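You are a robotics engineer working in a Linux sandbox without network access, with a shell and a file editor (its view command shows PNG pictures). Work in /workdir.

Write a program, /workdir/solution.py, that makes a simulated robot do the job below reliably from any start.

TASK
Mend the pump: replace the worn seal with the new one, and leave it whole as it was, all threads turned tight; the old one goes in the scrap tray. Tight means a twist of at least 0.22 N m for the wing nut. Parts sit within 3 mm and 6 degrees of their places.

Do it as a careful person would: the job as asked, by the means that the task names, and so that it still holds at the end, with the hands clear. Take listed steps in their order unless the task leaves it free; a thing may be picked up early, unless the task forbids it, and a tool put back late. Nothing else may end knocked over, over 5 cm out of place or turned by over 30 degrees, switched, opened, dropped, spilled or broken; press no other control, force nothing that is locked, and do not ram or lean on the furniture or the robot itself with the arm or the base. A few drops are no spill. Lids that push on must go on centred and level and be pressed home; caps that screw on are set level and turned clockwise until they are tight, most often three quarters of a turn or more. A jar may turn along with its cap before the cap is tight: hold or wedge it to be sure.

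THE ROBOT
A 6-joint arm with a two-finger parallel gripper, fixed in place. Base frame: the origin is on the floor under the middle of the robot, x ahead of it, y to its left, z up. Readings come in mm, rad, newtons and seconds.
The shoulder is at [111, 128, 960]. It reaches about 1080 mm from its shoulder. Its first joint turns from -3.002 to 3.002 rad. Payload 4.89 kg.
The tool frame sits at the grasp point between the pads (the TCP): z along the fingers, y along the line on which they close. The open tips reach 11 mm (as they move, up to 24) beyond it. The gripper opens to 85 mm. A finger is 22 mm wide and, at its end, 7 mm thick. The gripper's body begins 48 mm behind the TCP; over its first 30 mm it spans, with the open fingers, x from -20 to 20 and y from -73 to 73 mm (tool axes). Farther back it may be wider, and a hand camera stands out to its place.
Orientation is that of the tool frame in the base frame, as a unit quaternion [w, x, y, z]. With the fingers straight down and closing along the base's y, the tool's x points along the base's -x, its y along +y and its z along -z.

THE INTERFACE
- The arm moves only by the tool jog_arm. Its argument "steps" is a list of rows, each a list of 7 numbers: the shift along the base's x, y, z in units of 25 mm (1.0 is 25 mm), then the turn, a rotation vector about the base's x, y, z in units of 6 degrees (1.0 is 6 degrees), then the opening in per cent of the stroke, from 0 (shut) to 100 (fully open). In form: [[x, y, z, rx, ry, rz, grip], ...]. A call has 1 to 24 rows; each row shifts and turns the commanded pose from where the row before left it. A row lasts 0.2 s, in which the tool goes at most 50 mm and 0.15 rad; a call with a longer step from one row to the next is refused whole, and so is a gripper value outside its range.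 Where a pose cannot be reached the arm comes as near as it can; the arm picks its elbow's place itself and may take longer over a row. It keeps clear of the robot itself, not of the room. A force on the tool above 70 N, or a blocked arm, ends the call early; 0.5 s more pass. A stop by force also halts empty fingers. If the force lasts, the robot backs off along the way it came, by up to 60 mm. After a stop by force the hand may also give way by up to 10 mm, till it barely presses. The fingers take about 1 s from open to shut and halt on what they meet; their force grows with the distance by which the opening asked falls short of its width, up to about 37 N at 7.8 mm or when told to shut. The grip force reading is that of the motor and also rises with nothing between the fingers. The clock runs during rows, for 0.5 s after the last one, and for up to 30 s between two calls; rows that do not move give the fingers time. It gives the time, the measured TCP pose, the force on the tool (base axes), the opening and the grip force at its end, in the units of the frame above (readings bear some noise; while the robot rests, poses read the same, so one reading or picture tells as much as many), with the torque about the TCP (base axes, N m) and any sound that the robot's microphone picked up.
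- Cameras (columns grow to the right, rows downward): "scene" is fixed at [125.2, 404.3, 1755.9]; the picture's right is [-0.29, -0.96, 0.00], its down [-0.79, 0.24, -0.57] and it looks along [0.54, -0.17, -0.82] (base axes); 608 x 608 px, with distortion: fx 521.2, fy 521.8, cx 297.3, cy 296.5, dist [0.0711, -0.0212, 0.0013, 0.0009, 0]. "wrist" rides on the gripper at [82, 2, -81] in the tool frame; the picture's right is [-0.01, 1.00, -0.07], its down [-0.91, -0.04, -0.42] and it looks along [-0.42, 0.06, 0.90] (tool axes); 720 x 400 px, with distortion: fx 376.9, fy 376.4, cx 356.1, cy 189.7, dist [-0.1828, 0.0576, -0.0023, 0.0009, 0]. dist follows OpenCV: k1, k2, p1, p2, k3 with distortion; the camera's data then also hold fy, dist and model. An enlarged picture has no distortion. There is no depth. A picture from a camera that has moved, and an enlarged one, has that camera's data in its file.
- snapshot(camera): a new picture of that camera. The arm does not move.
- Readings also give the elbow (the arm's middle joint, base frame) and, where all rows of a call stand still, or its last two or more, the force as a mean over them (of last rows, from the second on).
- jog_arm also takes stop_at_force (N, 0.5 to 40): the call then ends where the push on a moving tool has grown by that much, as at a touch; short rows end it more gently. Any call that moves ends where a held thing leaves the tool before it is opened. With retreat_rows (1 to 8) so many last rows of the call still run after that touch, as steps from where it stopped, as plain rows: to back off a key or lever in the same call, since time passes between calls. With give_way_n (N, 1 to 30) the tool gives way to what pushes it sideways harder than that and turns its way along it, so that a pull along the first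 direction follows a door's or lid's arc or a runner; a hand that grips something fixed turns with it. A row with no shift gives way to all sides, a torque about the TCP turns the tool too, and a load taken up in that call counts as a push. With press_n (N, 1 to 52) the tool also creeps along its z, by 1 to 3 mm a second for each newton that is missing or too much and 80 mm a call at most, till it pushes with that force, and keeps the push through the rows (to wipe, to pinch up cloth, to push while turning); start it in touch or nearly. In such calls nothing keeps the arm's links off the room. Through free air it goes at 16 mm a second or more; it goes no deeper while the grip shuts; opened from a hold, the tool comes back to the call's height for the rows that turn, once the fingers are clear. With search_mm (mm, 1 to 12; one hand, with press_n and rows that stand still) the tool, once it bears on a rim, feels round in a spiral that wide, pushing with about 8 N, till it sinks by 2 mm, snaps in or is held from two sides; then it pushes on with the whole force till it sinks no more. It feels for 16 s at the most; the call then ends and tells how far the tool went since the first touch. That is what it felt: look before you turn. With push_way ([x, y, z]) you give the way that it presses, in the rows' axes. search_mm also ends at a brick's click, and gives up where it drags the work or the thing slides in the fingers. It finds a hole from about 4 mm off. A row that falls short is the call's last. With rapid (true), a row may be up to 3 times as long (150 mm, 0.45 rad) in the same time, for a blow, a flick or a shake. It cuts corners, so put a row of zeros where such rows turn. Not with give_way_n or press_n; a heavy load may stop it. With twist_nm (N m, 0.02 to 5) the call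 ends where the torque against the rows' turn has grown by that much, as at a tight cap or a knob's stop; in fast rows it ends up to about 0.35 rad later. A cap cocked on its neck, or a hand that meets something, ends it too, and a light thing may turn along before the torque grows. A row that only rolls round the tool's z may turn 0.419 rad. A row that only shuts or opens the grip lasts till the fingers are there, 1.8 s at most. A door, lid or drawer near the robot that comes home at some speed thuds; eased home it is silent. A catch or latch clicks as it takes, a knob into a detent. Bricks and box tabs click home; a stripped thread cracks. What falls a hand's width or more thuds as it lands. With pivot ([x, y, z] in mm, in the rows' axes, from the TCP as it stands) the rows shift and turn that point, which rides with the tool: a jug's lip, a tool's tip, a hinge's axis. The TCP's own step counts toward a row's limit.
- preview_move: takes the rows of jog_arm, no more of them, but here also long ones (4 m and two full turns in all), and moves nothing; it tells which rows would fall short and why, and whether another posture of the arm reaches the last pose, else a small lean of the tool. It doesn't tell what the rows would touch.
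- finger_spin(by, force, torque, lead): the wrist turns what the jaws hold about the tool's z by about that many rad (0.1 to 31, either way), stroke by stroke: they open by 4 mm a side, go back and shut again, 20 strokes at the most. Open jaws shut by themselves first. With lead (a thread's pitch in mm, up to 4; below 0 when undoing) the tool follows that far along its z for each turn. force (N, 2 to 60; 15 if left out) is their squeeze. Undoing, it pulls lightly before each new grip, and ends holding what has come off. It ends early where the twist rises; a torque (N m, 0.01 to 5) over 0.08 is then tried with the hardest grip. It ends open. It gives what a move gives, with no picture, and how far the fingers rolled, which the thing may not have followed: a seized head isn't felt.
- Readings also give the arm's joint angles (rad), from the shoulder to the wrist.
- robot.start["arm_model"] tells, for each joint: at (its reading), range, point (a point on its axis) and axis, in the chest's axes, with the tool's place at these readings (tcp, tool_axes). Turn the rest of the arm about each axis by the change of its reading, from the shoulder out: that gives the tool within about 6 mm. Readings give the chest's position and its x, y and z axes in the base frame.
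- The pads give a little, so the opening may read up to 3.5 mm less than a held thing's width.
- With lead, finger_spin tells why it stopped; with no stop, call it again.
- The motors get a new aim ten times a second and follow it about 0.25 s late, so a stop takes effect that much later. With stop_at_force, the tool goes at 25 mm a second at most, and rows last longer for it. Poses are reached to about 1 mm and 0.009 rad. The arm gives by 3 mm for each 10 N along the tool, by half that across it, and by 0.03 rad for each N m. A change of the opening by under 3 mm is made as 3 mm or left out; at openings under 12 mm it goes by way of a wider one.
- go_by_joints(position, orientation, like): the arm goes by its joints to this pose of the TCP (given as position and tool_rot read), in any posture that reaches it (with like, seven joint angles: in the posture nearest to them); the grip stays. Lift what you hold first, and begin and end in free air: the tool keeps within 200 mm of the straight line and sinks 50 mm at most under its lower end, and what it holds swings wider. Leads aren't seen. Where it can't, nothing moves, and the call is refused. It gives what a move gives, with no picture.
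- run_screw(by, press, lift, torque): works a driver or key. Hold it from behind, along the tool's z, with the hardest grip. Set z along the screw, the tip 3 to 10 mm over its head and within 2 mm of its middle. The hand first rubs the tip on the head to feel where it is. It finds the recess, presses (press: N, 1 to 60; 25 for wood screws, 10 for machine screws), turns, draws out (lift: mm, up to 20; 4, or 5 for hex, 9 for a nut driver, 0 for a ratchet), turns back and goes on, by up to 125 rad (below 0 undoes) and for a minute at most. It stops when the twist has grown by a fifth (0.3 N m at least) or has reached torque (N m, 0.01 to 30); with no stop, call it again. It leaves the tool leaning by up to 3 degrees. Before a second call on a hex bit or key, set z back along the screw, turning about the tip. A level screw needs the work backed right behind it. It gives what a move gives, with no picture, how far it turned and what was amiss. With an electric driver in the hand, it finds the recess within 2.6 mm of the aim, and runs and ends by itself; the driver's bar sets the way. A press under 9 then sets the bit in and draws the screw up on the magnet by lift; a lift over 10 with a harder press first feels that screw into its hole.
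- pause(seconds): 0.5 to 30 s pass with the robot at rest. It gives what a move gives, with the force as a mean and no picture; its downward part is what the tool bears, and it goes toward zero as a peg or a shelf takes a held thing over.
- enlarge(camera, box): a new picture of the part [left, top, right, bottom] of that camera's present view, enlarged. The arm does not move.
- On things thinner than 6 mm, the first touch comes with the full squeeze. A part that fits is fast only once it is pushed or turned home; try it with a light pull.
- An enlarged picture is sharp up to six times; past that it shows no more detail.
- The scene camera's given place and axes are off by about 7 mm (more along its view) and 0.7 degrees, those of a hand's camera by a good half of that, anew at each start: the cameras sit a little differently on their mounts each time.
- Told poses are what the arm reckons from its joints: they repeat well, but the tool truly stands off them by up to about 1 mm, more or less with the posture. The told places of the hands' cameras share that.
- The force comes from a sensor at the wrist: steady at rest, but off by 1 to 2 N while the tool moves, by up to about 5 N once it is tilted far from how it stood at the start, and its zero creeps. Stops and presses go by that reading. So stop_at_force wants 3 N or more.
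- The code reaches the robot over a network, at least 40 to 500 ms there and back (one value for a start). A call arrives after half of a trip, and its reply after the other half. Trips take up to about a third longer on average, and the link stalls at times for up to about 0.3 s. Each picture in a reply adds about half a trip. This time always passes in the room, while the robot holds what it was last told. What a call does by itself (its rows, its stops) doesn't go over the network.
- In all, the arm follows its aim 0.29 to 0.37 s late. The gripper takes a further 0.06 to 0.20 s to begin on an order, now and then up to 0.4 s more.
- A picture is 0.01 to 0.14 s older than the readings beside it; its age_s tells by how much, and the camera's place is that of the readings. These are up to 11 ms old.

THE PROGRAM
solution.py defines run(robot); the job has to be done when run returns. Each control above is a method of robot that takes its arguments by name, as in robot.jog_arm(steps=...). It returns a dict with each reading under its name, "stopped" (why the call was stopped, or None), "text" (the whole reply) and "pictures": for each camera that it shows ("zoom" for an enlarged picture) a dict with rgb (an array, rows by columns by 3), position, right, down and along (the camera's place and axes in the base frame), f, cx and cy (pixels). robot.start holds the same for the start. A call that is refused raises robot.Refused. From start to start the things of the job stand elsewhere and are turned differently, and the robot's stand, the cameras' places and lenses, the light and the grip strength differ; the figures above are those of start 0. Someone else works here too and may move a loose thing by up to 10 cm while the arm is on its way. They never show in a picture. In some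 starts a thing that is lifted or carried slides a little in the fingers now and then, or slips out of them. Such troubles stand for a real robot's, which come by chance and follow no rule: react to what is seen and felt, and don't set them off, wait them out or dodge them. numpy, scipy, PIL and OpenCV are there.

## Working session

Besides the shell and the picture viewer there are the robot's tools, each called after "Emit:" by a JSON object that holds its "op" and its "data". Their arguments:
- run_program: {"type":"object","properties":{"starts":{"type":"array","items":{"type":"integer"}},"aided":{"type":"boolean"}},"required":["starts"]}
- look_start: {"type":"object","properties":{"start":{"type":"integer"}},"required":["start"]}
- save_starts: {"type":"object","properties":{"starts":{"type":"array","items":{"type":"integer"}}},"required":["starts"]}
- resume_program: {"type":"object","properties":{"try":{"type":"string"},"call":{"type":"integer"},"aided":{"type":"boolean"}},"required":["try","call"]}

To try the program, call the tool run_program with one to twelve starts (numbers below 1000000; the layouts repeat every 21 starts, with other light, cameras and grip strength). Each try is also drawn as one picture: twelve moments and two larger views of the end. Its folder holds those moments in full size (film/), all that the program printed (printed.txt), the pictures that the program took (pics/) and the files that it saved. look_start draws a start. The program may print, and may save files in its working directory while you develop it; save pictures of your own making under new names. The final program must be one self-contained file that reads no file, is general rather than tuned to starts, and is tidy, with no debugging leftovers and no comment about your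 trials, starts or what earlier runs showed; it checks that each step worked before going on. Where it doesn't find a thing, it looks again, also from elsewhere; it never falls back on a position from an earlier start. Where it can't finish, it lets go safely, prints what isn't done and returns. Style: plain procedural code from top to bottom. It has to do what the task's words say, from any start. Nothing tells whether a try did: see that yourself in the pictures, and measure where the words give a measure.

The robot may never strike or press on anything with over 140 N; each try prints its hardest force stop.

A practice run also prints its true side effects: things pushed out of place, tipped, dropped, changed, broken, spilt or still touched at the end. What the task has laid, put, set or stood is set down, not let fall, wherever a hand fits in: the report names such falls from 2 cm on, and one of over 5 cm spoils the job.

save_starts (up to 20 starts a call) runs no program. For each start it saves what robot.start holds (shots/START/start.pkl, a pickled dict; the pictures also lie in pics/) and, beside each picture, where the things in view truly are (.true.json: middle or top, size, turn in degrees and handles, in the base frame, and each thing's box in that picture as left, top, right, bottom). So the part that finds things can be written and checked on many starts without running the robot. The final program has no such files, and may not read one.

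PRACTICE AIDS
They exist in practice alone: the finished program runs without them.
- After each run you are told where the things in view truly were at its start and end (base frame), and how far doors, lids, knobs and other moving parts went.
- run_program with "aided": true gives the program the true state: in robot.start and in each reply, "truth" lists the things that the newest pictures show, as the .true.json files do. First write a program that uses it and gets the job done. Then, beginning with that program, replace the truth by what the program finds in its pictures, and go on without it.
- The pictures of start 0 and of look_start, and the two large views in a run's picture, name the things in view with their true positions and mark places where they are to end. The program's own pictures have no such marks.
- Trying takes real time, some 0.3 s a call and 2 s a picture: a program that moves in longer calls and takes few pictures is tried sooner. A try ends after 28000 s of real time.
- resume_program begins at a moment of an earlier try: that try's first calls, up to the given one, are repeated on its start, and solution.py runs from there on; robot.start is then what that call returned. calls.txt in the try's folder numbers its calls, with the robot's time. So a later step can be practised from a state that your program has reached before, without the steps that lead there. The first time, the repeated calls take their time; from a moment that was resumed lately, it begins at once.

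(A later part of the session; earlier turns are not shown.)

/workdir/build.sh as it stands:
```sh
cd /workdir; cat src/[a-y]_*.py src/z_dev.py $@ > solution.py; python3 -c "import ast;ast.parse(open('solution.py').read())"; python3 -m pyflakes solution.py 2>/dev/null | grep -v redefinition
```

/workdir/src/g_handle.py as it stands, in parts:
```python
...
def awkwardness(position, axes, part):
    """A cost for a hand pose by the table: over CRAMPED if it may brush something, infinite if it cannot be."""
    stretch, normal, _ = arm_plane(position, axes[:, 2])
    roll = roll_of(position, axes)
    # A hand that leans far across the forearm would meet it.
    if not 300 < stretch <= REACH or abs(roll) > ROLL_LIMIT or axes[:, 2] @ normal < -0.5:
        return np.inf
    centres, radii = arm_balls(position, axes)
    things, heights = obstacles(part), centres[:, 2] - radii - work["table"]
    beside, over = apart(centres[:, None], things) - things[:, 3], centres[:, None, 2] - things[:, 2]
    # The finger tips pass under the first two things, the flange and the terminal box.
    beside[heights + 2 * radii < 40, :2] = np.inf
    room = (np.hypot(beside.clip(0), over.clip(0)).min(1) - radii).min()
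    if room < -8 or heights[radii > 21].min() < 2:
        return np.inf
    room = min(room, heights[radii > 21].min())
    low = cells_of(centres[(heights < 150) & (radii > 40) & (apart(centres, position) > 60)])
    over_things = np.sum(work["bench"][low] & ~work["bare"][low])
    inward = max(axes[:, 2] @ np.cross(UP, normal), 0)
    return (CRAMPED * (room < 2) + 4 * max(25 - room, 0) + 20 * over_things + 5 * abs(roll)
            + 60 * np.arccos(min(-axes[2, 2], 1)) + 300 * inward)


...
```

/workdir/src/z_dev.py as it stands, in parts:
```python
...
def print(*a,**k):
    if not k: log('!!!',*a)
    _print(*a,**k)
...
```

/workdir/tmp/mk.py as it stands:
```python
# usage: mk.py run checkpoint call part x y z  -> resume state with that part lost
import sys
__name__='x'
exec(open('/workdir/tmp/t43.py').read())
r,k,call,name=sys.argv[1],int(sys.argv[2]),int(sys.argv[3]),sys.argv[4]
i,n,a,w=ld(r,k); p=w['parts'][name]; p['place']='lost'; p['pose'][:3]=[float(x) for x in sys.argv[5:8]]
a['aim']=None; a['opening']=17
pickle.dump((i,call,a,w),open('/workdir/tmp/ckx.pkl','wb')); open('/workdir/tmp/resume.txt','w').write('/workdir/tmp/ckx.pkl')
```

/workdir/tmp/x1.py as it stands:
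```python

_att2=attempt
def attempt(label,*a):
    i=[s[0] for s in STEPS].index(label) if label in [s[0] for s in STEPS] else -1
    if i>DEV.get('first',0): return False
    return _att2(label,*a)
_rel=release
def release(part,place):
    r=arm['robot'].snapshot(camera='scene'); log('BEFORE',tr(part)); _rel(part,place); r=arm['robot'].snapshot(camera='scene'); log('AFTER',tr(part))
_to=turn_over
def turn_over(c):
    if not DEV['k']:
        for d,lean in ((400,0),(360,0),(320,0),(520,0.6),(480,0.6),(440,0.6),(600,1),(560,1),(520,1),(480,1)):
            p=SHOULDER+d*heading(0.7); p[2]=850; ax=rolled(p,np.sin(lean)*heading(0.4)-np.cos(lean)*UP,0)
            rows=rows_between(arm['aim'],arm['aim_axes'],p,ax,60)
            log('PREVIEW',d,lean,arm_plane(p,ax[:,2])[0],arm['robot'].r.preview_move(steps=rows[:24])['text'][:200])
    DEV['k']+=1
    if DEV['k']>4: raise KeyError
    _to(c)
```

```bash
cd /workdir; tmp/L 040_71 230 310 135 | grep -v 'SEE' | uniq | awk '!/CERT/ || $NF>0.2'; python3 - <<'E'
import glob,cv2,numpy as np
fs=sorted(glob.glob('/workdir/runs/040_start71/pics/*scene.png')); print(fs)
cv2.imwrite('/workdir/tmp/m.png',np.hstack([cv2.resize(cv2.imread(f)[180:480,60:360],(450,450)) for f in fs[-6:-2]]))
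E
```

```text
 230 0 restored /workdir/tmp/ckx.pkl
 231 504 reaches<travel [601.4 492.7 1018.2] ln 0.1 rl -0.00 F [0.2,0.8,0.4] T [-0.12,0.02,-0.01] w 85.1 
 237 526 reaches<travel [627.2 450.9 1018.4] ln 0.0 rl -1.50 F [-0.3,0.6,1.0] T [-0.1,-0.04,-0.01] w 85.1 
 240 526 CERT CASING 240 [520.75 345.34 826.49] tilt 145 cert 0.42
 240 526 !!! found casing [499.9 345.37 748.63] 145 ([500.0,348.0,790.0],-71.0,144,702.0)
 240 526 PREVIEW 400 0 306.7418292164735 every row is in reach
 240 526 PREVIEW 360 0 268.7780829765035 every row is in reach
 240 526 PREVIEW 320 0 231.83938484106085 every row is in reach
 240 526 PREVIEW 520 0.6 287.2712705645233 every row is in reach
 240 526 PREVIEW 480 0.6 244.99320381070882 every row is in reach
 240 526 PREVIEW 440 0.6 202.0723103145003 every row is in reach
 240 526 PREVIEW 600 1 339.046875539019 every row is in reach
 240 526 PREVIEW 560 1 297.8951684306606 every row is in reach
 240 526 PREVIEW 520 1 256.4679390313806 every row is in reach
 240 526 PREVIEW 480 1 214.66045126090066 every row is in reach
 241 542 reaches<travel [440.8 300.2 994.4] ln 23.1 rl -0.00 F [0.4,1.1,1.2] T [-0.2,0.07,-0.02] w 55.2 
 242 547 reaches<touches [441.3 300.6 899.4] ln 22.9 rl -0.01 F [0.4,1.2,1.4] T [-0.24,0.08,-0.02] w 55.2 
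 243 550 reaches<touches [453.4 315.1 853.8] ln 22.9 rl 0.02 F [0.2,0.9,1.2] T [-0.19,0.03,-0.01] w 55.2 
 244 552 set_opening<turn_over [453.3 315. 853.8] ln 22.9 rl 0.02 F [0.37,0.96,1.31] T [-0.21,0.02,-0.02] w 19.2 
 245 553 reaches<rise [453.2 315.2 873.3] ln 22.7 rl 0.02 F [0.8,1.1,-1.3] T [-0.29,0.22,-0.03] w 19.2 
 246 555 reaches<travel [453.2 315.1 1120.4] ln 22.7 rl 0.02 F [0.2,1.3,-1.5] T [-0.3,0.12,-0.04] w 19.2 
 247 557 reaches<travel [559.8 448.7 1120.1] ln 23.0 rl -0.09 F [1.2,0.8,-1.2] T [-0.32,0.22,0.04] w 19.2 
 248 560 reaches<travel [559.4 448.7 893. ] ln 22.8 rl -0.09 F [0.6,1.3,-0.7] T [-0.38,0.18,0.02] w 19.2 
 249 560 HOLD casing False [-21.2 -11.82 117.79] [-17.93 13.28] est [600.45 491.62 788.42] true ([596.0,492.0,828.0],-56.0,143,741.0)
 250 562 reaches<touches [560. 448.4 859. ] ln 22.8 rl -0.09 F [0.6,1.3,-0.9] T [-0.37,0.17,0.0] w 19.2 
 251 564 reaches<touches [560.4 448.4 853.8] ln 23.0 rl -0.09 F [0.2,1.2,0.0] T [-0.36,0.09,-0.03] w 19.2 STOP7
 252 564 BEFORE ([597.0,492.0,790.0],-56.0,144,703.0)
 253 567 set_opening<release [560.5 448.5 853.9] ln 23.0 rl -0.09 F [0.16,1.23,1.41] T [-0.29,0.05,-0.01] w 54.7 
 254 567 AFTER ([598.0,492.0,790.0],-56.0,144,702.0)
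 255 569 reaches<rise [560.3 448.6 888.9] ln 23.0 rl -0.09 F [0.4,1.7,1.0] T [-0.3,0.04,-0.04] w 54.7 
 256 570 reaches<travel [559.7 448.3 995. ] ln 22.7 rl -0.09 F [0.5,1.0,1.2] T [-0.21,0.07,-0.01] w 85.1 
 257 572 reaches<travel [601.8 491.7 1017.5] ln 0.2 rl 0.00 F [-0.5,0.3,0.4] T [-0.04,-0.05,-0.01] w 85.1 
 259 572 CERT CASING 259 [621.45 501.59 821.44] tilt 135 cert 0.22
 263 594 reaches<travel [627.2 448.5 1017. ] ln 0.1 rl -1.50 F [0.1,0.4,0.9] T [-0.08,0.0,0.0] w 85.1 
 265 594 CERT CASING 265 [618.56 493.49 827.15] tilt 145 cert 0.56
 265 594 !!! found casing [598.04 488.67 748.63] 145 ([598.0,492.0,790.0],-56.0,144,702.0)
 266 604 reaches<travel [525.7 416.3 995.1] ln 60.1 rl 0.11 F [1.4,2.3,0.5] T [-0.25,0.09,-0.11] w 55.2 
 267 610 reaches<touches [525.6 416.3 876.9] ln 60.1 rl 0.11 F [0.9,2.5,0.9] T [-0.3,0.07,-0.15] w 55.2 
 268 611 reaches<touches [525.6 416.4 872.7] ln 60.2 rl 0.11 F [1.2,2.3,0.9] T [-0.32,0.09,-0.1] w 55.2 
 269 614 reaches<touches [557.2 446.2 847.5] ln 59.8 rl 0.13 F [0.8,1.9,0.8] T [-0.27,0.05,-0.09] w 55.2 
 270 616 set_opening<turn_over [557.2 446.1 847.5] ln 59.7 rl 0.13 F [0.87,2.01,1.05] T [-0.31,0.03,-0.1] w 19.2 
 271 617 reaches<rise [557.3 446.4 866.9] ln 59.8 rl 0.13 F [1.1,2.4,-2.1] T [-0.36,0.12,-0.13] w 19.2 
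 272 620 reaches<travel [557.3 446. 1147.8] ln 59.9 rl 0.13 F [1.0,1.8,-1.4] T [-0.36,0.16,-0.11] w 19.2 
 273 625 reaches<travel [643.1 433.5 1146.6] ln 65.8 rl 1.26 F [0.9,2.9,1.0] T [-0.77,-0.1,0.21] w 19.2 
 274 628 reaches<travel [643.3 433. 859.3] ln 66.1 rl 1.26 F [1.4,3.3,0.6] T [-0.73,-0.06,0.31] w 19.2 
 275 628 HOLD casing False [-33.07 0.62 98.83] [52.3 0. ] est [624.06 507.46 788.97] true ([622.0,514.0,844.0],-166.0,22,779.0)
 276 630 reaches<touches [643.2 432.5 824.2] ln 66.0 rl 1.26 F [1.5,3.0,1.0] T [-0.77,-0.08,0.32] w 19.2 
 277 633 reaches<touches [643.8 432.5 816.1] ln 66.7 rl 1.24 F [1.9,3.2,3.0] T [-0.57,-0.01,0.35] w 19.2 STOP8
 278 633 BEFORE ([623.0,513.0,802.0],-166.0,21,738.0)
 279 635 set_opening<release [643.3 433.7 816.1] ln 65.7 rl 1.26 F [1.61,2.86,3.07] T [-0.54,-0.01,0.29] w 54.4 
 280 635 AFTER ([619.0,516.0,789.0],-164.0,0,748.0)
 281 637 reaches<rise [643.4 433.5 851.3] ln 65.6 rl 1.26 F [1.4,3.2,3.1] T [-0.57,-0.03,0.29] w 54.4 
 282 639 reaches<travel [642.9 433.3 994.5] ln 65.7 rl 1.27 F [1.2,3.0,2.7] T [-0.49,-0.02,0.28] w 85.1 
 283 643 reaches<travel [623.4 506.7 1018.5] ln 0.1 rl -0.01 F [0.1,-0.2,0.4] T [0.03,0.0,-0.01] w 85.1 
 285 643 CERT CASING 285 [621.39 510.42 748.63] tilt 0 cert 0.73
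 285 643 !!! found casing [621.39 510.42 748.63] 0 ([619.0,516.0,789.0],-164.0,0,748.0)
 286 648 reaches<travel [620.4 509.2 994.7] ln 0.3 rl -1.30 F [-0.2,0.5,0.6] T [-0.08,-0.04,0.0] w 55.2 
 287 654 reaches<touches [620.5 510.1 882.3] ln 0.3 rl -1.29 F [-0.1,0.2,0.8] T [-0.03,-0.04,0.02] w 55.2 
 289 656 reaches<grasp [620.9 509.8 858.6] ln 0.0 rl -1.29 F [0.3,-0.2,0.8] T [0.03,0.03,0.01] w 55.2 
 290 658 reaches<touches [620.9 509.8 832.2] ln 0.1 rl -1.29 F [0.0,0.2,0.9] T [-0.04,0.01,0.02] w 55.2 
 292 660 reaches<settle [620.9 509.8 832.5] ln 0.1 rl -1.29 F [0.0,0.2,1.1] T [-0.04,0.0,0.01] w 55.2 
 293 661 reaches<settle [620.9 509.8 832.2] ln 0.2 rl -1.29 F [0.2,-0.3,1.3] T [0.03,0.02,0.01] w 55.2 
 294 662 reaches<settle [620.9 509.9 831.3] ln 0.1 rl -1.29 F [-0.3,0.3,1.2] T [-0.05,-0.05,0.01] w 55.2 
 295 664 set_opening<grasp [621.1 510.6 831.2] ln 0.1 rl -1.30 F [-0.34,0.21,1.18] T [-0.11,-0.1,-0.01] w 40.3 
 296 664 HOLD casing True [0.01 -0.36 82.56] [-0.01 -0.02] est [621.54 510.82 748.64] true ([619.0,516.0,789.0],-163.0,0,748.0)
 297 666 reaches<rise [621.4 510.8 851.5] ln 0.2 rl -1.30 F [-0.2,0.6,-2.0] T [-0.08,-0.03,0.0] w 40.3 
 298 668 reaches<travel [620.9 510.5 1052.1] ln 0.1 rl -1.30 F [-0.1,0.3,-1.4] T [-0.05,-0.02,0.01] w 40.3 
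 299 671 reaches<travel [600.8 493. 1052.4] ln 0.3 rl 0.02 F [-0.1,0.2,-1.7] T [-0.03,-0.01,-0.01] w 40.3 
 300 673 reaches<travel [599.9 492.8 871. ] ln 0.3 rl 0.02 F [-0.3,0.2,-1.4] T [-0.03,-0.03,0.0] w 40.3 
 301 673 HOLD casing True [-0.26 -0.28 82.51] [-0.04 0.01] est [600.02 492.96 788.49] true ([604.0,496.0,829.0],120.0,0,788.0)
 302 676 reaches<touches [599.9 492.7 837. ] ln 0.3 rl 0.02 F [0.0,0.1,-1.2] T [-0.02,0.01,0.02] w 40.3 
 303 678 reaches<touches [599.9 492.5 831.3] ln 0.1 rl 0.03 F [-0.4,0.5,-1.6] T [-0.09,-0.06,0.02] w 40.3 STOP8
 304 678 BEFORE ([604.0,495.0,789.0],120.0,0,748.0)
 305 680 set_opening<release [600. 492.6 831.5] ln 0.2 rl 0.03 F [-0.39,0.33,0.26] T [-0.06,-0.05,0.0] w 54.7 
 306 680 AFTER ([604.0,495.0,789.0],120.0,0,748.0)
 307 682 reaches<rise [600. 492.5 866.3] ln 0.2 rl 0.03 F [0.1,0.0,0.5] T [-0.01,0.01,-0.01] w 54.7 
 307 682 === CHECKPOINT 17 call 307 rt 795 end
 308 684 reaches<rise [599.7 492.3 993. ] ln 0.2 rl 0.03 F [0.0,0.5,0.5] T [-0.06,-0.02,0.0] w 54.7 
 308 684 !!! Not done: take off the impeller; take off the spring; put the worn seal in the scrap tray; fit the new seal; fit the sprin
['/workdir/runs/040_start71/pics/308_scene.png', '/workdir/runs/040_start71/pics/310_scene.png', '/workdir/runs/040_start71/pics/335_scene.png', '/workdir/runs/040_start71/pics/337_scene.png', '/workdir/runs/040_start71/pics/362_scene.png', '/workdir/runs/040_start71/pics/364_scene.png']
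```

View /workdir/tmp/m.png

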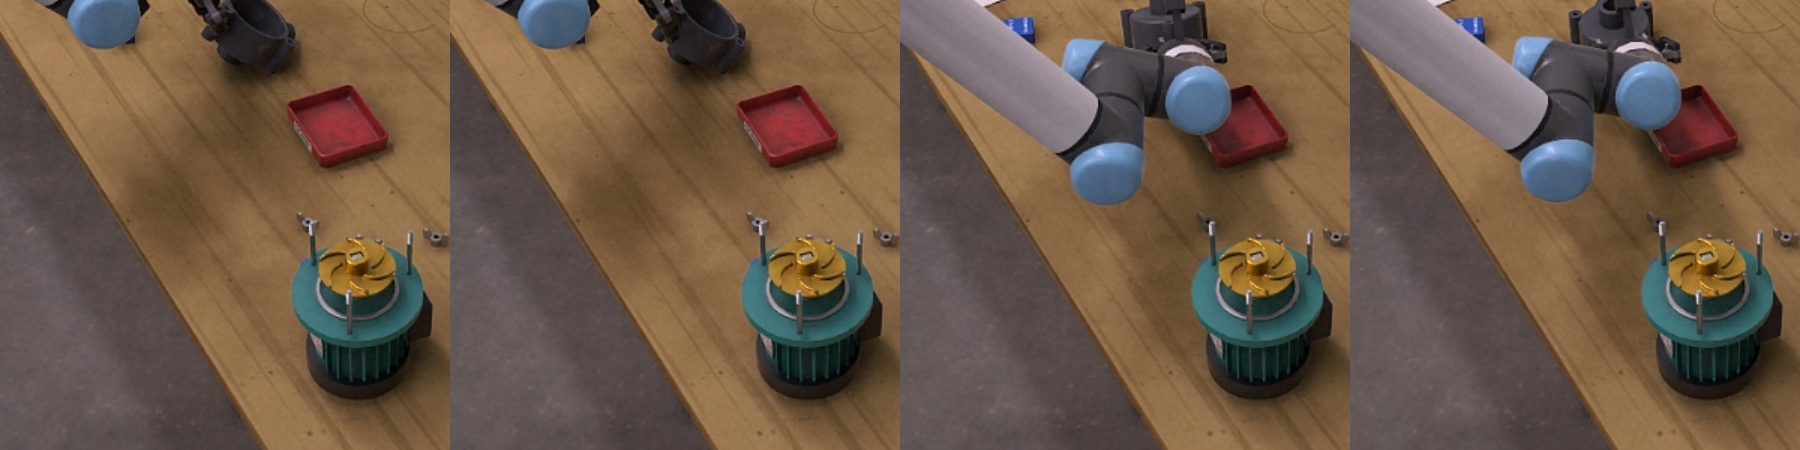

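```bash
cd /workdir; sed -i 's/if not 300 < stretch/if not 240 < stretch/' src/g_handle.py; python3 tmp/mk.py 039_start92 9 308 "new seal" 735.7 83.3 948; sh build.sh tmp/x1.py
```

```text
(no output)
```

Emit:
{"op": "resume_program", "data": {"try": "039_start92", "call": 308, "aided": true}}

```text
start 92: the program ran to its end; ended at 693 s after 98 calls; force stops 0; side effects: none; picture: runs/041_start92/film.png
truly, at the start (base frame, mm): pool pump motor middle [794.0, -43.0, 839.0], turned -64.0 degrees; new seal middle [991.0, -116.0, 757.0], turned -22.0 degrees; brass impeller middle [791.0, -45.0, 908.0], turned -64.0 degrees; pump casing middle [786.0, -47.0, 907.0], turned -64.0 degrees; wing nut middle [844.0, -19.0, 931.0], turned 56.0 degrees; wing nut middle [742.0, -12.0, 932.0], turned -49.0 degrees; wing nut middle [787.0, -103.0, 930.0], turned -64.0 degrees; tray top [738.0, 338.0, 752.0], turned -61.0 degrees
truly, at the end (base frame, mm): pool pump motor middle [794.0, -43.0, 839.0], turned -64.0 degrees; new seal middle [791.0, -45.0, 876.0], turned -104.0 degrees; seal spring middle [739.0, 180.0, 755.0], turned -91.0 degrees; brass impeller middle [831.0, 220.0, 758.0], turned -91.0 degrees; pump casing middle [575.0, 473.0, 789.0], turned -61.0 degrees; wing nut middle [800.0, 131.0, 758.0], turned 164.0 degrees; wing nut middle [879.0, 144.0, 758.0], turned -16.0 degrees; wing nut middle [680.0, 135.0, 758.0], turned -16.0 degrees; worn seal middle [737.0, 337.0, 759.0], turned -76.0 degrees; tray top [738.0, 338.0, 752.0], turned -61.0 degrees; seal card middle [975.0, -108.0, 749.0], turned -28.0 degrees; pump leaflet middle [1119.0, 144.0, 878.0], turned -50.0 degrees
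truly, parts that move: white mailer right inner wall turns from 90 (shut) to 0 (open) degrees: 0 at the start, 0 to 0 on the way, 0 at the end; white mailer right wall top turns from 90 (shut) to 0 (open) degrees: 0 at the start, 0 to 0 on the way, 0 at the end; white mailer right back ear turns from 90 (shut) to 0 (open) degrees: 0 at the start, 0 to 0 on the way, 0 at the end; white mailer right outer wall turns from 90 (shut) to 0 (open) degrees: 0 at the start, 0 to 0 on the way, 0 at the end; white mailer right lid wing turns from 90 (shut) to 0 (open) degrees: 0 at the start, 0 to 0 on the way, 0 at the end
Not done: fit the spring; fit the impeller; fit the casing; fit and tighten the third wing nut; fit and tighten the second wing nut; fit and tighten the first wing nut; make sure that the worn seal is still in the scrap tray.
```

```bash
cd /workdir; tmp/L 041_92 312 345 135 | grep -v 'SEE' | uniq | awk '!/CERT/ || $NF>0.2'
```

```text
 313 547 CERT SEAL 313 [785.46 24.55 747.99] tilt 0 cert 0.29
 313 547 CERT SEAL 313 [775.98 26.27 762.73] tilt 90 cert 0.92
 313 547 !!! found new seal [782.27 26.3 747.99] 90 ([782.0,26.0,762.0],90.0,90,744.0)
 314 552 reaches<travel [775.9 105.6 993.9] ln 28.8 rl 1.61 F [0.2,-1.3,0.2] T [0.14,0.0,0.05] w 46.1 
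 315 556 reaches<touches [775.5 105.7 902.9] ln 28.8 rl 1.61 F [-0.3,-1.1,0.5] T [0.16,-0.05,0.09] w 46.1 
 316 561 reaches<touches [779.4 59.7 820.8] ln 28.8 rl 1.54 F [1.0,-1.0,0.4] T [0.13,0.1,0.0] w 46.1 
 318 564 reaches<touches [781. 36.2 782.9] ln 28.7 rl 1.50 F [-0.2,-0.8,0.8] T [0.13,-0.03,0.08] w 46.1 
 319 566 reaches<touches [781.2 36.5 772.3] ln 28.8 rl 1.50 F [0.6,-1.2,1.3] T [0.15,-0.01,0.05] w 46.1 STOP11
 320 567 reaches<rise [780.9 36.4 774.1] ln 28.7 rl 1.50 F [0.4,-1.1,0.3] T [0.14,0.02,0.03] w 46.1 
 321 569 set_opening<rearrange [780.9 36.5 774.5] ln 28.8 rl 1.50 F [0.1,-1.1,1.03] T [0.1,0.0,0.05] w 12.5 
 322 570 reaches<rise [781. 36.4 794.4] ln 28.7 rl 1.50 F [-0.2,-0.6,-0.4] T [0.02,-0.06,0.06] w 12.5 
 323 573 reaches<draw_back [776.8 80.9 876.5] ln 28.7 rl 1.57 F [-0.6,-0.7,-0.7] T [0.03,-0.1,0.09] w 12.5 
 324 575 reaches<travel [776.8 81.1 1005.4] ln 28.7 rl 1.57 F [-0.3,-1.4,-0.4] T [0.13,-0.07,0.08] w 12.5 
 325 576 reaches<travel [663. 218.2 1005.3] ln 28.8 rl 0.93 F [0.2,0.1,-0.1] T [-0.03,0.0,0.03] w 12.5 
 326 578 reaches<travel [663.6 218.5 814.8] ln 28.8 rl 0.93 F [-0.1,-0.8,0.9] T [0.11,0.02,0.1] w 12.5 
 327 578 HOLD new seal True [2.92 0.33 28.64] [-27.61 -0.03] est [672.46 211.58 788.3 ] true ([671.0,211.0,802.0],141.0,90,784.0)
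 328 580 reaches<touches [663.4 218.5 780.7] ln 28.8 rl 0.93 F [0.1,-0.3,1.2] T [0.07,0.06,0.07] w 12.5 
 329 582 reaches<touches [663.4 218.2 774.8] ln 28.8 rl 0.93 F [0.7,-0.1,1.2] T [0.0,0.08,0.03] w 12.5 STOP6
 330 582 BEFORE ([671.0,211.0,762.0],140.0,90,744.0)
 331 584 set_opening<release [663.4 218.2 774.7] ln 28.8 rl 0.93 F [0.57,-0.18,0.89] T [0.02,0.1,0.03] w 42.0 
 332 584 AFTER ([673.0,210.0,762.0],140.0,90,745.0)
 333 585 reaches<rise [663.3 218.4 809.4] ln 28.8 rl 0.93 F [0.8,-0.2,0.1] T [-0.01,0.07,0.02] w 42.0 
 334 587 reaches<travel [663.6 218.6 995.1] ln 28.9 rl 0.93 F [-0.2,-0.3,-0.4] T [-0.01,-0.07,0.06] w 85.2 
 335 589 reaches<travel [672. 211.3 1018.3] ln 0.1 rl 0.01 F [-0.7,0.5,-0.4] T [-0.07,-0.11,-0.02] w 85.2 
 337 589 CERT SEAL 337 [668.27 205.09 762.88] tilt 90 cert 0.37
 341 593 reaches<travel [678. 161.3 1018. ] ln 0.2 rl -1.50 F [0.2,0.1,0.1] T [-0.01,0.02,-0.01] w 85.2 
 343 593 CERT SEAL 343 [668.02 203.57 762.46] tilt 90 cert 0.70
 343 593 !!! found new seal [672.03 208.42 747.99] 90 ([673.0,210.0,762.0],140.0,90,745.0)
 344 600 reaches<travel [677.7 209.1 996.3] ln 0.1 rl 2.09 F [0.2,0.0,0.4] T [-0.01,0.0,-0.01] w 46.1 
 345 601 reaches<travel [677.8 213.2 994.6] ln 0.2 rl 2.39 F [-0.5,-0.4,0.4] T [0.06,-0.08,0.0] w 46.1 
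```

```bash
cd /workdir; sh build.sh; tail -3 solution.py | cut -c1-100; ls runs | tail -3; python3 -c "import ast;ast.parse(open('solution.py').read())"
```

```text
    r=_rf(part,place,reach)
    if r: log('!!! found',part['name'],under(part),'%.0f'%np.degrees(np.hypot(*part['pose'][3:5])),t
    return r
039_start92
040_start71
041_start92
```

Emit:
{"op": "run_program", "data": {"starts": [93,94,95,96,97,98,99,100,101,102,103,104], "aided": true}}

```text
start 93: the program ran to its end; ended at 1157 s after 654 calls; force stops 0; side effects: none; picture: runs/042_start93/film.png
truly, at the start (base frame, mm): pool pump motor middle [714.0, 405.0, 836.0], turned -89.0 degrees; new seal middle [1000.0, 265.0, 758.0], turned -49.0 degrees; pump casing middle [706.0, 404.0, 901.0], turned -89.0 degrees; wing nut middle [767.0, 406.0, 925.0], turned 84.0 degrees; wing nut middle [682.0, 453.0, 924.0], turned -14.0 degrees; wing nut middle [684.0, 355.0, 925.0], turned 130.0 degrees; tray top [587.0, 604.0, 753.0], turned -30.0 degrees
truly, at the end (base frame, mm): pool pump motor middle [715.0, 405.0, 836.0], turned -89.0 degrees; pump casing middle [707.0, 404.0, 901.0], turned -89.0 degrees; wing nut middle [768.0, 406.0, 923.0], turned -171.0 degrees; wing nut middle [682.0, 453.0, 923.0], turned -144.0 degrees; wing nut middle [684.0, 355.0, 923.0], turned -173.0 degrees; worn seal middle [587.0, 603.0, 760.0], turned -45.0 degrees; tray top [587.0, 604.0, 753.0], turned -30.0 degrees; scrap tray middle [587.0, 604.0, 761.0], turned -30.0 degrees; carbon brush box middle [336.0, 794.0, 758.0], turned -77.0 degrees
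The third wing nut is tight at 0.36 N m.
The second wing nut is tight at 0.37 N m.
The first wing nut is tight at 0.39 N m.
The pump is mended.

start 94: the program ran to its end; ended at 1219 s after 691 calls; force stops 0; side effects: none; picture: runs/042_start94/film.png
truly, at the start (base frame, mm): pool pump motor middle [667.0, 576.0, 832.0], turned -23.0 degrees; new seal middle [761.0, 490.0, 755.0], turned -151.0 degrees; pump casing middle [663.0, 568.0, 897.0], turned -23.0 degrees; wing nut middle [687.0, 625.0, 920.0], turned -130.0 degrees; wing nut middle [610.0, 566.0, 919.0], turned -23.0 degrees; wing nut middle [699.0, 529.0, 919.0], turned -152.0 degrees; tray top [428.0, 731.0, 750.0], turned -48.0 degrees
truly, at the end (base frame, mm): pool pump motor middle [667.0, 576.0, 832.0], turned -22.0 degrees; pump casing middle [664.0, 569.0, 897.0], turned -22.0 degrees; wing nut middle [686.0, 625.0, 919.0], turned -25.0 degrees; wing nut middle [610.0, 565.0, 919.0], turned -31.0 degrees; wing nut middle [700.0, 529.0, 919.0], turned 124.0 degrees; worn seal middle [428.0, 731.0, 757.0], turned -30.0 degrees; tray top [428.0, 731.0, 750.0], turned -48.0 degrees; scrap tray middle [428.0, 731.0, 759.0], turned -48.0 degrees; carbon brush box middle [192.0, 937.0, 756.0], turned -33.0 degrees
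The third wing nut is tight at 0.40 N m.
The second wing nut is tight at 0.37 N m.
The first wing nut is tight at 0.40 N m.
The pump is mended.

start 95: the program ran to its end; ended at 1359 s after 750 calls; force stops 0; side effects: none; picture: runs/042_start95/film.png
truly, at the start (base frame, mm): pool pump motor middle [797.0, 347.0, 831.0], turned -75.0 degrees; new seal middle [855.0, 116.0, 751.0], turned 103.0 degrees; pump casing middle [788.0, 344.0, 898.0], turned -75.0 degrees; wing nut middle [849.0, 361.0, 921.0], turned -75.0 degrees; wing nut middle [753.0, 387.0, 921.0], turned -123.0 degrees; wing nut middle [778.0, 290.0, 921.0], turned -75.0 degrees; tray top [578.0, 557.0, 745.0], turned -38.0 degrees
truly, at the end (base frame, mm): pool pump motor middle [798.0, 346.0, 831.0], turned -76.0 degrees; pump casing middle [789.0, 344.0, 898.0], turned -77.0 degrees; wing nut middle [850.0, 359.0, 921.0], turned 11.0 degrees; wing nut middle [754.0, 387.0, 921.0], turned 43.0 degrees; wing nut middle [778.0, 290.0, 921.0], turned 0.0 degrees; worn seal middle [578.0, 556.0, 752.0], turned -59.0 degrees; tray top [578.0, 557.0, 745.0], turned -38.0 degrees; scrap tray middle [578.0, 557.0, 753.0], turned -38.0 degrees; carbon brush box middle [391.0, 774.0, 750.0], turned -45.0 degrees; bearing box middle [325.0, 747.0, 764.0], turned -45.0 degrees
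truly, parts that move: white mailer right inner wall turns from 90 (shut) to 0 (open) degrees: 0 at the start, 0 to 0 on the way, 0 at the end; white mailer right wall top turns from 90 (shut) to 0 (open) degrees: 0 at the start, 0 to 0 on the way, 0 at the end; white mailer right outer wall turns from 90 (shut) to 0 (open) degrees: 0 at the start, 0 to 0 on the way, 0 at the end; white mailer right back ear turns from 90 (shut) to 0 (open) degrees: 0 at the start, 0 to 0 on the way, 0 at the end; white mailer right front ear turns from 90 (shut) to 0 (open) degrees: -0 at the start, -0 to -0 on the way, -0 at the end; white mailer right lid wing turns from 90 (shut) to 0 (open) degrees: 0 at the start, 0 to 0 on the way, 0 at the end
While trying to take off the third wing nut: the third wing nut slipped out of the fingers.
The third wing nut is tight at 0.42 N m.
The second wing nut is tight at 0.40 N m.
The first wing nut is tight at 0.38 N m.
The pump is mended.

start 96: the program ran to its end; ended at 1113 s after 705 calls; force stops 0; side effects: none; picture: runs/042_start96/film.png
truly, at the start (base frame, mm): pool pump motor middle [713.0, 358.0, 818.0], turned -114.0 degrees; new seal middle [857.0, 248.0, 744.0], turned 156.0 degrees; pump casing middle [705.0, 361.0, 880.0], turned -114.0 degrees; wing nut middle [759.0, 338.0, 902.0], turned 22.0 degrees; wing nut middle [704.0, 412.0, 902.0], turned -84.0 degrees; wing nut middle [667.0, 327.0, 901.0], turned -114.0 degrees; tray top [500.0, 639.0, 739.0], turned -41.0 degrees; bearing box middle [117.0, 735.0, 744.0], turned -65.0 degrees
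truly, at the end (base frame, mm): pool pump motor middle [713.0, 359.0, 818.0], turned -115.0 degrees; pump casing middle [706.0, 363.0, 880.0], turned -115.0 degrees; wing nut middle [759.0, 338.0, 901.0], turned -160.0 degrees; wing nut middle [705.0, 414.0, 901.0], turned -144.0 degrees; wing nut middle [666.0, 330.0, 901.0], turned -12.0 degrees; worn seal middle [500.0, 638.0, 746.0], turned -45.0 degrees; tray top [501.0, 639.0, 739.0], turned -41.0 degrees; scrap tray middle [501.0, 639.0, 748.0], turned -41.0 degrees; carbon brush box middle [260.0, 903.0, 744.0], turned 9.0 degrees
The third wing nut is tight at 0.48 N m.
The second wing nut is tight at 0.47 N m.
The first wing nut is tight at 0.41 N m.
The pump is mended.

start 97: the program ran to its end; ended at 1437 s after 798 calls; force stops 0; side effects: none; picture: runs/042_start97/film.png
truly, at the start (base frame, mm): pool pump motor middle [763.0, 230.0, 833.0], turned -45.0 degrees; new seal middle [1097.0, 88.0, 758.0], turned 43.0 degrees; pump casing middle [757.0, 224.0, 897.0], turned -45.0 degrees; wing nut middle [799.0, 266.0, 918.0], turned -45.0 degrees; wing nut middle [708.0, 242.0, 918.0], turned -45.0 degrees; wing nut middle [774.0, 174.0, 918.0], turned -45.0 degrees; tray top [649.0, 499.0, 754.0], turned -30.0 degrees
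truly, at the end (base frame, mm): pool pump motor middle [763.0, 230.0, 833.0], turned -45.0 degrees; pump casing middle [758.0, 224.0, 896.0], turned -45.0 degrees; wing nut middle [799.0, 266.0, 918.0], turned 63.0 degrees; wing nut middle [708.0, 241.0, 918.0], turned 61.0 degrees; wing nut middle [775.0, 175.0, 918.0], turned -140.0 degrees; worn seal middle [650.0, 498.0, 760.0], turned -60.0 degrees; tray top [649.0, 499.0, 754.0], turned -30.0 degrees; scrap tray middle [649.0, 499.0, 762.0], turned -30.0 degrees; bearing box middle [351.0, 609.0, 758.0], turned -31.0 degrees
truly, parts that move: white mailer right inner wall turns from 90 (shut) to 0 (open) degrees: 0 at the start, 0 to 0 on the way, 0 at the end; white mailer right wall top turns from 90 (shut) to 0 (open) degrees: 0 at the start, 0 to 0 on the way, 0 at the end; white mailer right back ear turns from 90 (shut) to 0 (open) degrees: 0 at the start, 0 to 0 on the way, 0 at the end; white mailer right lid wing turns from 90 (shut) to 0 (open) degrees: 0 at the start, 0 to 0 on the way, 0 at the end; white mailer right outer wall turns from 90 (shut) to 0 (open) degrees: 0 at the start, 0 to 0 on the way, 0 at the end; white mailer right front ear turns from 90 (shut) to 0 (open) degrees: -0 at the start, -0 to -0 on the way, -0 at the end
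While trying to take off the third wing nut: the third wing nut slipped out of the fingers.
The third wing nut is tight at 0.41 N m.
The second wing nut is tight at 0.39 N m.
The first wing nut is tight at 0.37 N m.
The pump is mended.

start 98: the program ran to its end; ended at 1375 s after 715 calls; force stops 0; side effects: none; picture: runs/042_start98/film.png
truly, at the start (base frame, mm): pool pump motor middle [767.0, 447.0, 823.0], turned -123.0 degrees; new seal middle [892.0, 237.0, 745.0], turned -47.0 degrees; pump casing middle [760.0, 452.0, 888.0], turned -123.0 degrees; wing nut middle [811.0, 418.0, 912.0], turned 55.0 degrees; wing nut middle [767.0, 505.0, 910.0], turned -123.0 degrees; wing nut middle [713.0, 424.0, 910.0], turned -123.0 degrees; tray top [618.0, 591.0, 740.0], turned -55.0 degrees
truly, at the end (base frame, mm): pool pump motor middle [768.0, 448.0, 823.0], turned -123.0 degrees; pump casing middle [761.0, 453.0, 888.0], turned -123.0 degrees; wing nut middle [812.0, 419.0, 910.0], turned -122.0 degrees; wing nut middle [768.0, 506.0, 910.0], turned 65.0 degrees; wing nut middle [715.0, 424.0, 910.0], turned 44.0 degrees; worn seal middle [618.0, 590.0, 747.0], turned -59.0 degrees; tray top [618.0, 591.0, 740.0], turned -55.0 degrees; scrap tray middle [618.0, 591.0, 748.0], turned -55.0 degrees; carbon brush box middle [422.0, 791.0, 745.0], turned -48.0 degrees; bearing box middle [272.0, 726.0, 745.0], turned -70.0 degrees
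truly, parts that move: white mailer right inner wall turns from 90 (shut) to 0 (open) degrees: 0 at the start, 0 to 0 on the way, 0 at the end; white mailer right wall top turns from 90 (shut) to 0 (open) degrees: 0 at the start, 0 to 0 on the way, 0 at the end; white mailer right outer wall turns from 90 (shut) to 0 (open) degrees: 0 at the start, 0 to 0 on the way, 0 at the end; white mailer right front ear turns from 90 (shut) to 0 (open) degrees: -0 at the start, -0 to -0 on the way, -0 at the end; white mailer right back ear turns from 90 (shut) to 0 (open) degrees: 0 at the start, 0 to 0 on the way, 0 at the end
The third wing nut is tight at 0.38 N m.
The second wing nut is tight at 0.46 N m.
The first wing nut is tight at 0.40 N m.
The pump is mended.

start 99: the program ran to its end; ended at 1311 s after 750 calls; force stops 0; side effects: none; picture: runs/042_start99/film.png
truly, at the start (base frame, mm): pool pump motor middle [791.0, -22.0, 831.0], turned 4.0 degrees; new seal middle [1009.0, -6.0, 746.0], turned -100.0 degrees; pump casing middle [792.0, -31.0, 901.0], turned 4.0 degrees; wing nut middle [788.0, 35.0, 927.0], turned 33.0 degrees; wing nut middle [741.0, -60.0, 928.0], turned 19.0 degrees; wing nut middle [847.0, -53.0, 927.0], turned 147.0 degrees; tray top [721.0, 380.0, 741.0], turned -77.0 degrees
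truly, at the end (base frame, mm): pool pump motor middle [792.0, -23.0, 831.0], turned 4.0 degrees; pump casing middle [793.0, -32.0, 901.0], turned 4.0 degrees; wing nut middle [788.0, 35.0, 926.0], turned -139.0 degrees; worn seal middle [720.0, 379.0, 748.0], turned 105.0 degrees; tray top [721.0, 380.0, 741.0], turned -77.0 degrees; scrap tray middle [721.0, 380.0, 749.0], turned -77.0 degrees
truly, parts that move: white mailer right inner wall turns from 90 (shut) to 0 (open) degrees: 0 at the start, 0 to 0 on the way, 0 at the end; white mailer right lid wing turns from 90 (shut) to 0 (open) degrees: 0 at the start, 0 to 0 on the way, 0 at the end; white mailer right back ear turns from 90 (shut) to 0 (open) degrees: 0 at the start, 0 to 0 on the way, 0 at the end; white mailer right wall top turns from 90 (shut) to 0 (open) degrees: 0 at the start, 0 to 0 on the way, 0 at the end; white mailer right outer wall turns from 90 (shut) to 0 (open) degrees: 0 at the start, 0 to 0 on the way, 0 at the end
The third wing nut is tight at 0.37 N m.
The second wing nut is tight at 0.44 N m.
The first wing nut is tight at 0.37 N m.
The pump is mended.

start 100: the program ran to its end; ended at 1359 s after 741 calls; force stops 0; side effects: none; picture: runs/042_start100/film.png
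truly, at the start (base frame, mm): pool pump motor middle [812.0, -248.0, 832.0], turned -119.0 degrees; new seal middle [784.0, -598.0, 753.0], turned -74.0 degrees; pump casing middle [805.0, -244.0, 898.0], turned -119.0 degrees; wing nut middle [859.0, -274.0, 922.0], turned -18.0 degrees; wing nut middle [808.0, -189.0, 922.0], turned -46.0 degrees; wing nut middle [760.0, -276.0, 920.0], turned -119.0 degrees; tray top [918.0, -53.0, 748.0], turned -90.0 degrees
truly, at the end (base frame, mm): pool pump motor middle [812.0, -249.0, 832.0], turned -119.0 degrees; pump casing middle [804.0, -245.0, 898.0], turned -120.0 degrees; wing nut middle [859.0, -275.0, 920.0], turned -176.0 degrees; wing nut middle [809.0, -190.0, 920.0], turned 29.0 degrees; wing nut middle [760.0, -276.0, 920.0], turned -6.0 degrees; worn seal middle [918.0, -54.0, 755.0], turned -105.0 degrees; tray top [918.0, -53.0, 748.0], turned -90.0 degrees; scrap tray middle [918.0, -53.0, 757.0], turned -90.0 degrees; bearing box middle [800.0, 246.0, 752.0], turned -73.0 degrees
truly, parts that move: white mailer right inner wall turns from 90 (shut) to 0 (open) degrees: 0 at the start, 0 to 0 on the way, 0 at the end; white mailer right wall top turns from 90 (shut) to 0 (open) degrees: 0 at the start, 0 to 0 on the way, 0 at the end; white mailer right outer wall turns from 90 (shut) to 0 (open) degrees: 0 at the start, 0 to 0 on the way, 0 at the end; white mailer right front ear turns from 90 (shut) to 0 (open) degrees: -0 at the start, -0 to -0 on the way, -0 at the end; white mailer right back ear turns from 90 (shut) to 0 (open) degrees: 0 at the start, 0 to 0 on the way, 0 at the end
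The third wing nut is tight at 0.45 N m.
The second wing nut is tight at 0.46 N m.
The first wing nut is tight at 0.45 N m.
The pump is mended.

start 101: the program ran to its end; ended at 1438 s after 672 calls; force stops 0; side effects: none; picture: runs/042_start101/film.png
truly, at the start (base frame, mm): pool pump motor middle [866.0, 197.0, 839.0], turned -5.0 degrees; new seal middle [1102.0, 175.0, 756.0], turned -172.0 degrees; brass impeller middle [866.0, 194.0, 909.0], turned -5.0 degrees; pump casing middle [865.0, 188.0, 908.0], turned -5.0 degrees; wing nut middle [871.0, 254.0, 932.0], turned -5.0 degrees; wing nut middle [811.0, 169.0, 933.0], turned 79.0 degrees; wing nut middle [915.0, 159.0, 933.0], turned -79.0 degrees; tray top [785.0, 353.0, 751.0], turned 77.0 degrees
truly, at the end (base frame, mm): pool pump motor middle [866.0, 198.0, 839.0], turned -5.0 degrees; brass impeller middle [866.0, 194.0, 909.0], turned -5.0 degrees; pump casing middle [864.0, 189.0, 908.0], turned -5.0 degrees; wing nut middle [871.0, 254.0, 932.0], turned 57.0 degrees; wing nut middle [811.0, 169.0, 932.0], turned -126.0 degrees; wing nut middle [915.0, 160.0, 932.0], turned 18.0 degrees; worn seal middle [785.0, 354.0, 758.0], turned -74.0 degrees; tray top [785.0, 353.0, 751.0], turned 77.0 degrees; scrap tray middle [785.0, 353.0, 759.0], turned 77.0 degrees; pump leaflet middle [1120.0, 427.0, 875.0], turned -48.0 degrees
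truly, parts that move: white mailer right inner wall turns from 90 (shut) to 0 (open) degrees: 0 at the start, 0 to 0 on the way, 0 at the end; white mailer right wall top turns from 90 (shut) to 0 (open) degrees: 0 at the start, 0 to 0 on the way, 0 at the end
The third wing nut is tight at 0.40 N m.
The second wing nut is tight at 0.44 N m.
The first wing nut is tight at 0.40 N m.
The pump is mended.

start 102: the program ran to its end; ended at 1172 s after 660 calls; force stops 0; side effects: none; picture: runs/042_start102/film.png
truly, at the start (base frame, mm): pool pump motor middle [826.0, -194.0, 822.0], turned -86.0 degrees; new seal middle [871.0, -408.0, 746.0], turned -63.0 degrees; brass impeller middle [822.0, -195.0, 887.0], turned -86.0 degrees; pump casing middle [817.0, -195.0, 886.0], turned -86.0 degrees; wing nut middle [878.0, -191.0, 909.0], turned 137.0 degrees; wing nut middle [792.0, -148.0, 908.0], turned 2.0 degrees; wing nut middle [798.0, -244.0, 908.0], turned -86.0 degrees; tray top [905.0, 142.0, 741.0], turned -99.0 degrees
truly, at the end (base frame, mm): pool pump motor middle [826.0, -194.0, 822.0], turned -87.0 degrees; brass impeller middle [822.0, -195.0, 887.0], turned -86.0 degrees; pump casing middle [818.0, -195.0, 886.0], turned -87.0 degrees; wing nut middle [878.0, -192.0, 908.0], turned -111.0 degrees; wing nut middle [792.0, -148.0, 908.0], turned -117.0 degrees; wing nut middle [797.0, -244.0, 908.0], turned 19.0 degrees; worn seal middle [905.0, 143.0, 748.0], turned -90.0 degrees; tray top [905.0, 142.0, 741.0], turned -99.0 degrees; scrap tray middle [905.0, 142.0, 749.0], turned -99.0 degrees; carbon brush box middle [792.0, 456.0, 746.0], turned -102.0 degrees
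The third wing nut is tight at 0.43 N m.
The second wing nut is tight at 0.37 N m.
While trying to fit and tighten the first wing nut: the first wing nut is not where it was.
The first wing nut is tight at 0.43 N m.
The pump is mended.

start 103: the program ran to its end; ended at 1567 s after 820 calls; force stops 0; side effects: none; picture: runs/042_start103/film.png
truly, at the start (base frame, mm): pool pump motor middle [696.0, 403.0, 824.0], turned -11.0 degrees; new seal middle [867.0, 238.0, 748.0], turned -123.0 degrees; pump casing middle [694.0, 395.0, 888.0], turned -11.0 degrees; wing nut middle [705.0, 454.0, 911.0], turned 17.0 degrees; wing nut middle [643.0, 381.0, 911.0], turned -124.0 degrees; wing nut middle [737.0, 364.0, 910.0], turned -11.0 degrees; tray top [504.0, 646.0, 743.0], turned -33.0 degrees
truly, at the end (base frame, mm): pool pump motor middle [696.0, 403.0, 824.0], turned -11.0 degrees; pump casing middle [694.0, 395.0, 888.0], turned -11.0 degrees; wing nut middle [706.0, 454.0, 910.0], turned 56.0 degrees; wing nut middle [644.0, 381.0, 910.0], turned 64.0 degrees; wing nut middle [738.0, 363.0, 910.0], turned 44.0 degrees; worn seal middle [503.0, 646.0, 750.0], turned -45.0 degrees; tray top [504.0, 646.0, 743.0], turned -33.0 degrees; scrap tray middle [504.0, 646.0, 751.0], turned -33.0 degrees; carbon brush box middle [214.0, 765.0, 748.0], turned -31.0 degrees
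While trying to put the worn seal in the scrap tray: the worn seal slipped out of the fingers.
While trying to fit the new seal: the new seal does not go home.
While trying to fit the new seal: the new seal does not go home.
The third wing nut is tight at 0.47 N m.
The second wing nut is tight at 0.41 N m.
The first wing nut is tight at 0.50 N m.
The pump is mended.

start 104: the program ran to its end; ended at 1304 s after 765 calls; force stops 0; side effects: none; picture: runs/042_start104/film.png
truly, at the start (base frame, mm): pool pump motor middle [731.0, 471.0, 831.0], turned -101.0 degrees; new seal middle [918.0, 149.0, 749.0], turned -49.0 degrees; pump casing middle [722.0, 473.0, 899.0], turned -101.0 degrees; wing nut middle [785.0, 461.0, 922.0], turned -101.0 degrees; wing nut middle [709.0, 528.0, 922.0], turned -101.0 degrees; wing nut middle [689.0, 428.0, 922.0], turned -101.0 degrees; tray top [545.0, 613.0, 744.0], turned -40.0 degrees
truly, at the end (base frame, mm): pool pump motor middle [731.0, 472.0, 831.0], turned -102.0 degrees; pump casing middle [723.0, 474.0, 899.0], turned -102.0 degrees; wing nut middle [785.0, 460.0, 922.0], turned 159.0 degrees; wing nut middle [709.0, 528.0, 922.0], turned 121.0 degrees; wing nut middle [689.0, 428.0, 922.0], turned -49.0 degrees; worn seal middle [544.0, 613.0, 751.0], turned -45.0 degrees; tray top [545.0, 613.0, 744.0], turned -40.0 degrees; scrap tray middle [545.0, 613.0, 752.0], turned -40.0 degrees; carbon brush box middle [325.0, 780.0, 749.0], turned -6.0 degrees; bearing box middle [188.0, 668.0, 761.0], turned -96.0 degrees
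While trying to fit the new seal: the new seal does not go home.
The third wing nut is tight at 0.38 N m.
The second wing nut is tight at 0.41 N m.
The first wing nut is tight at 0.38 N m.
The pump is mended.
```

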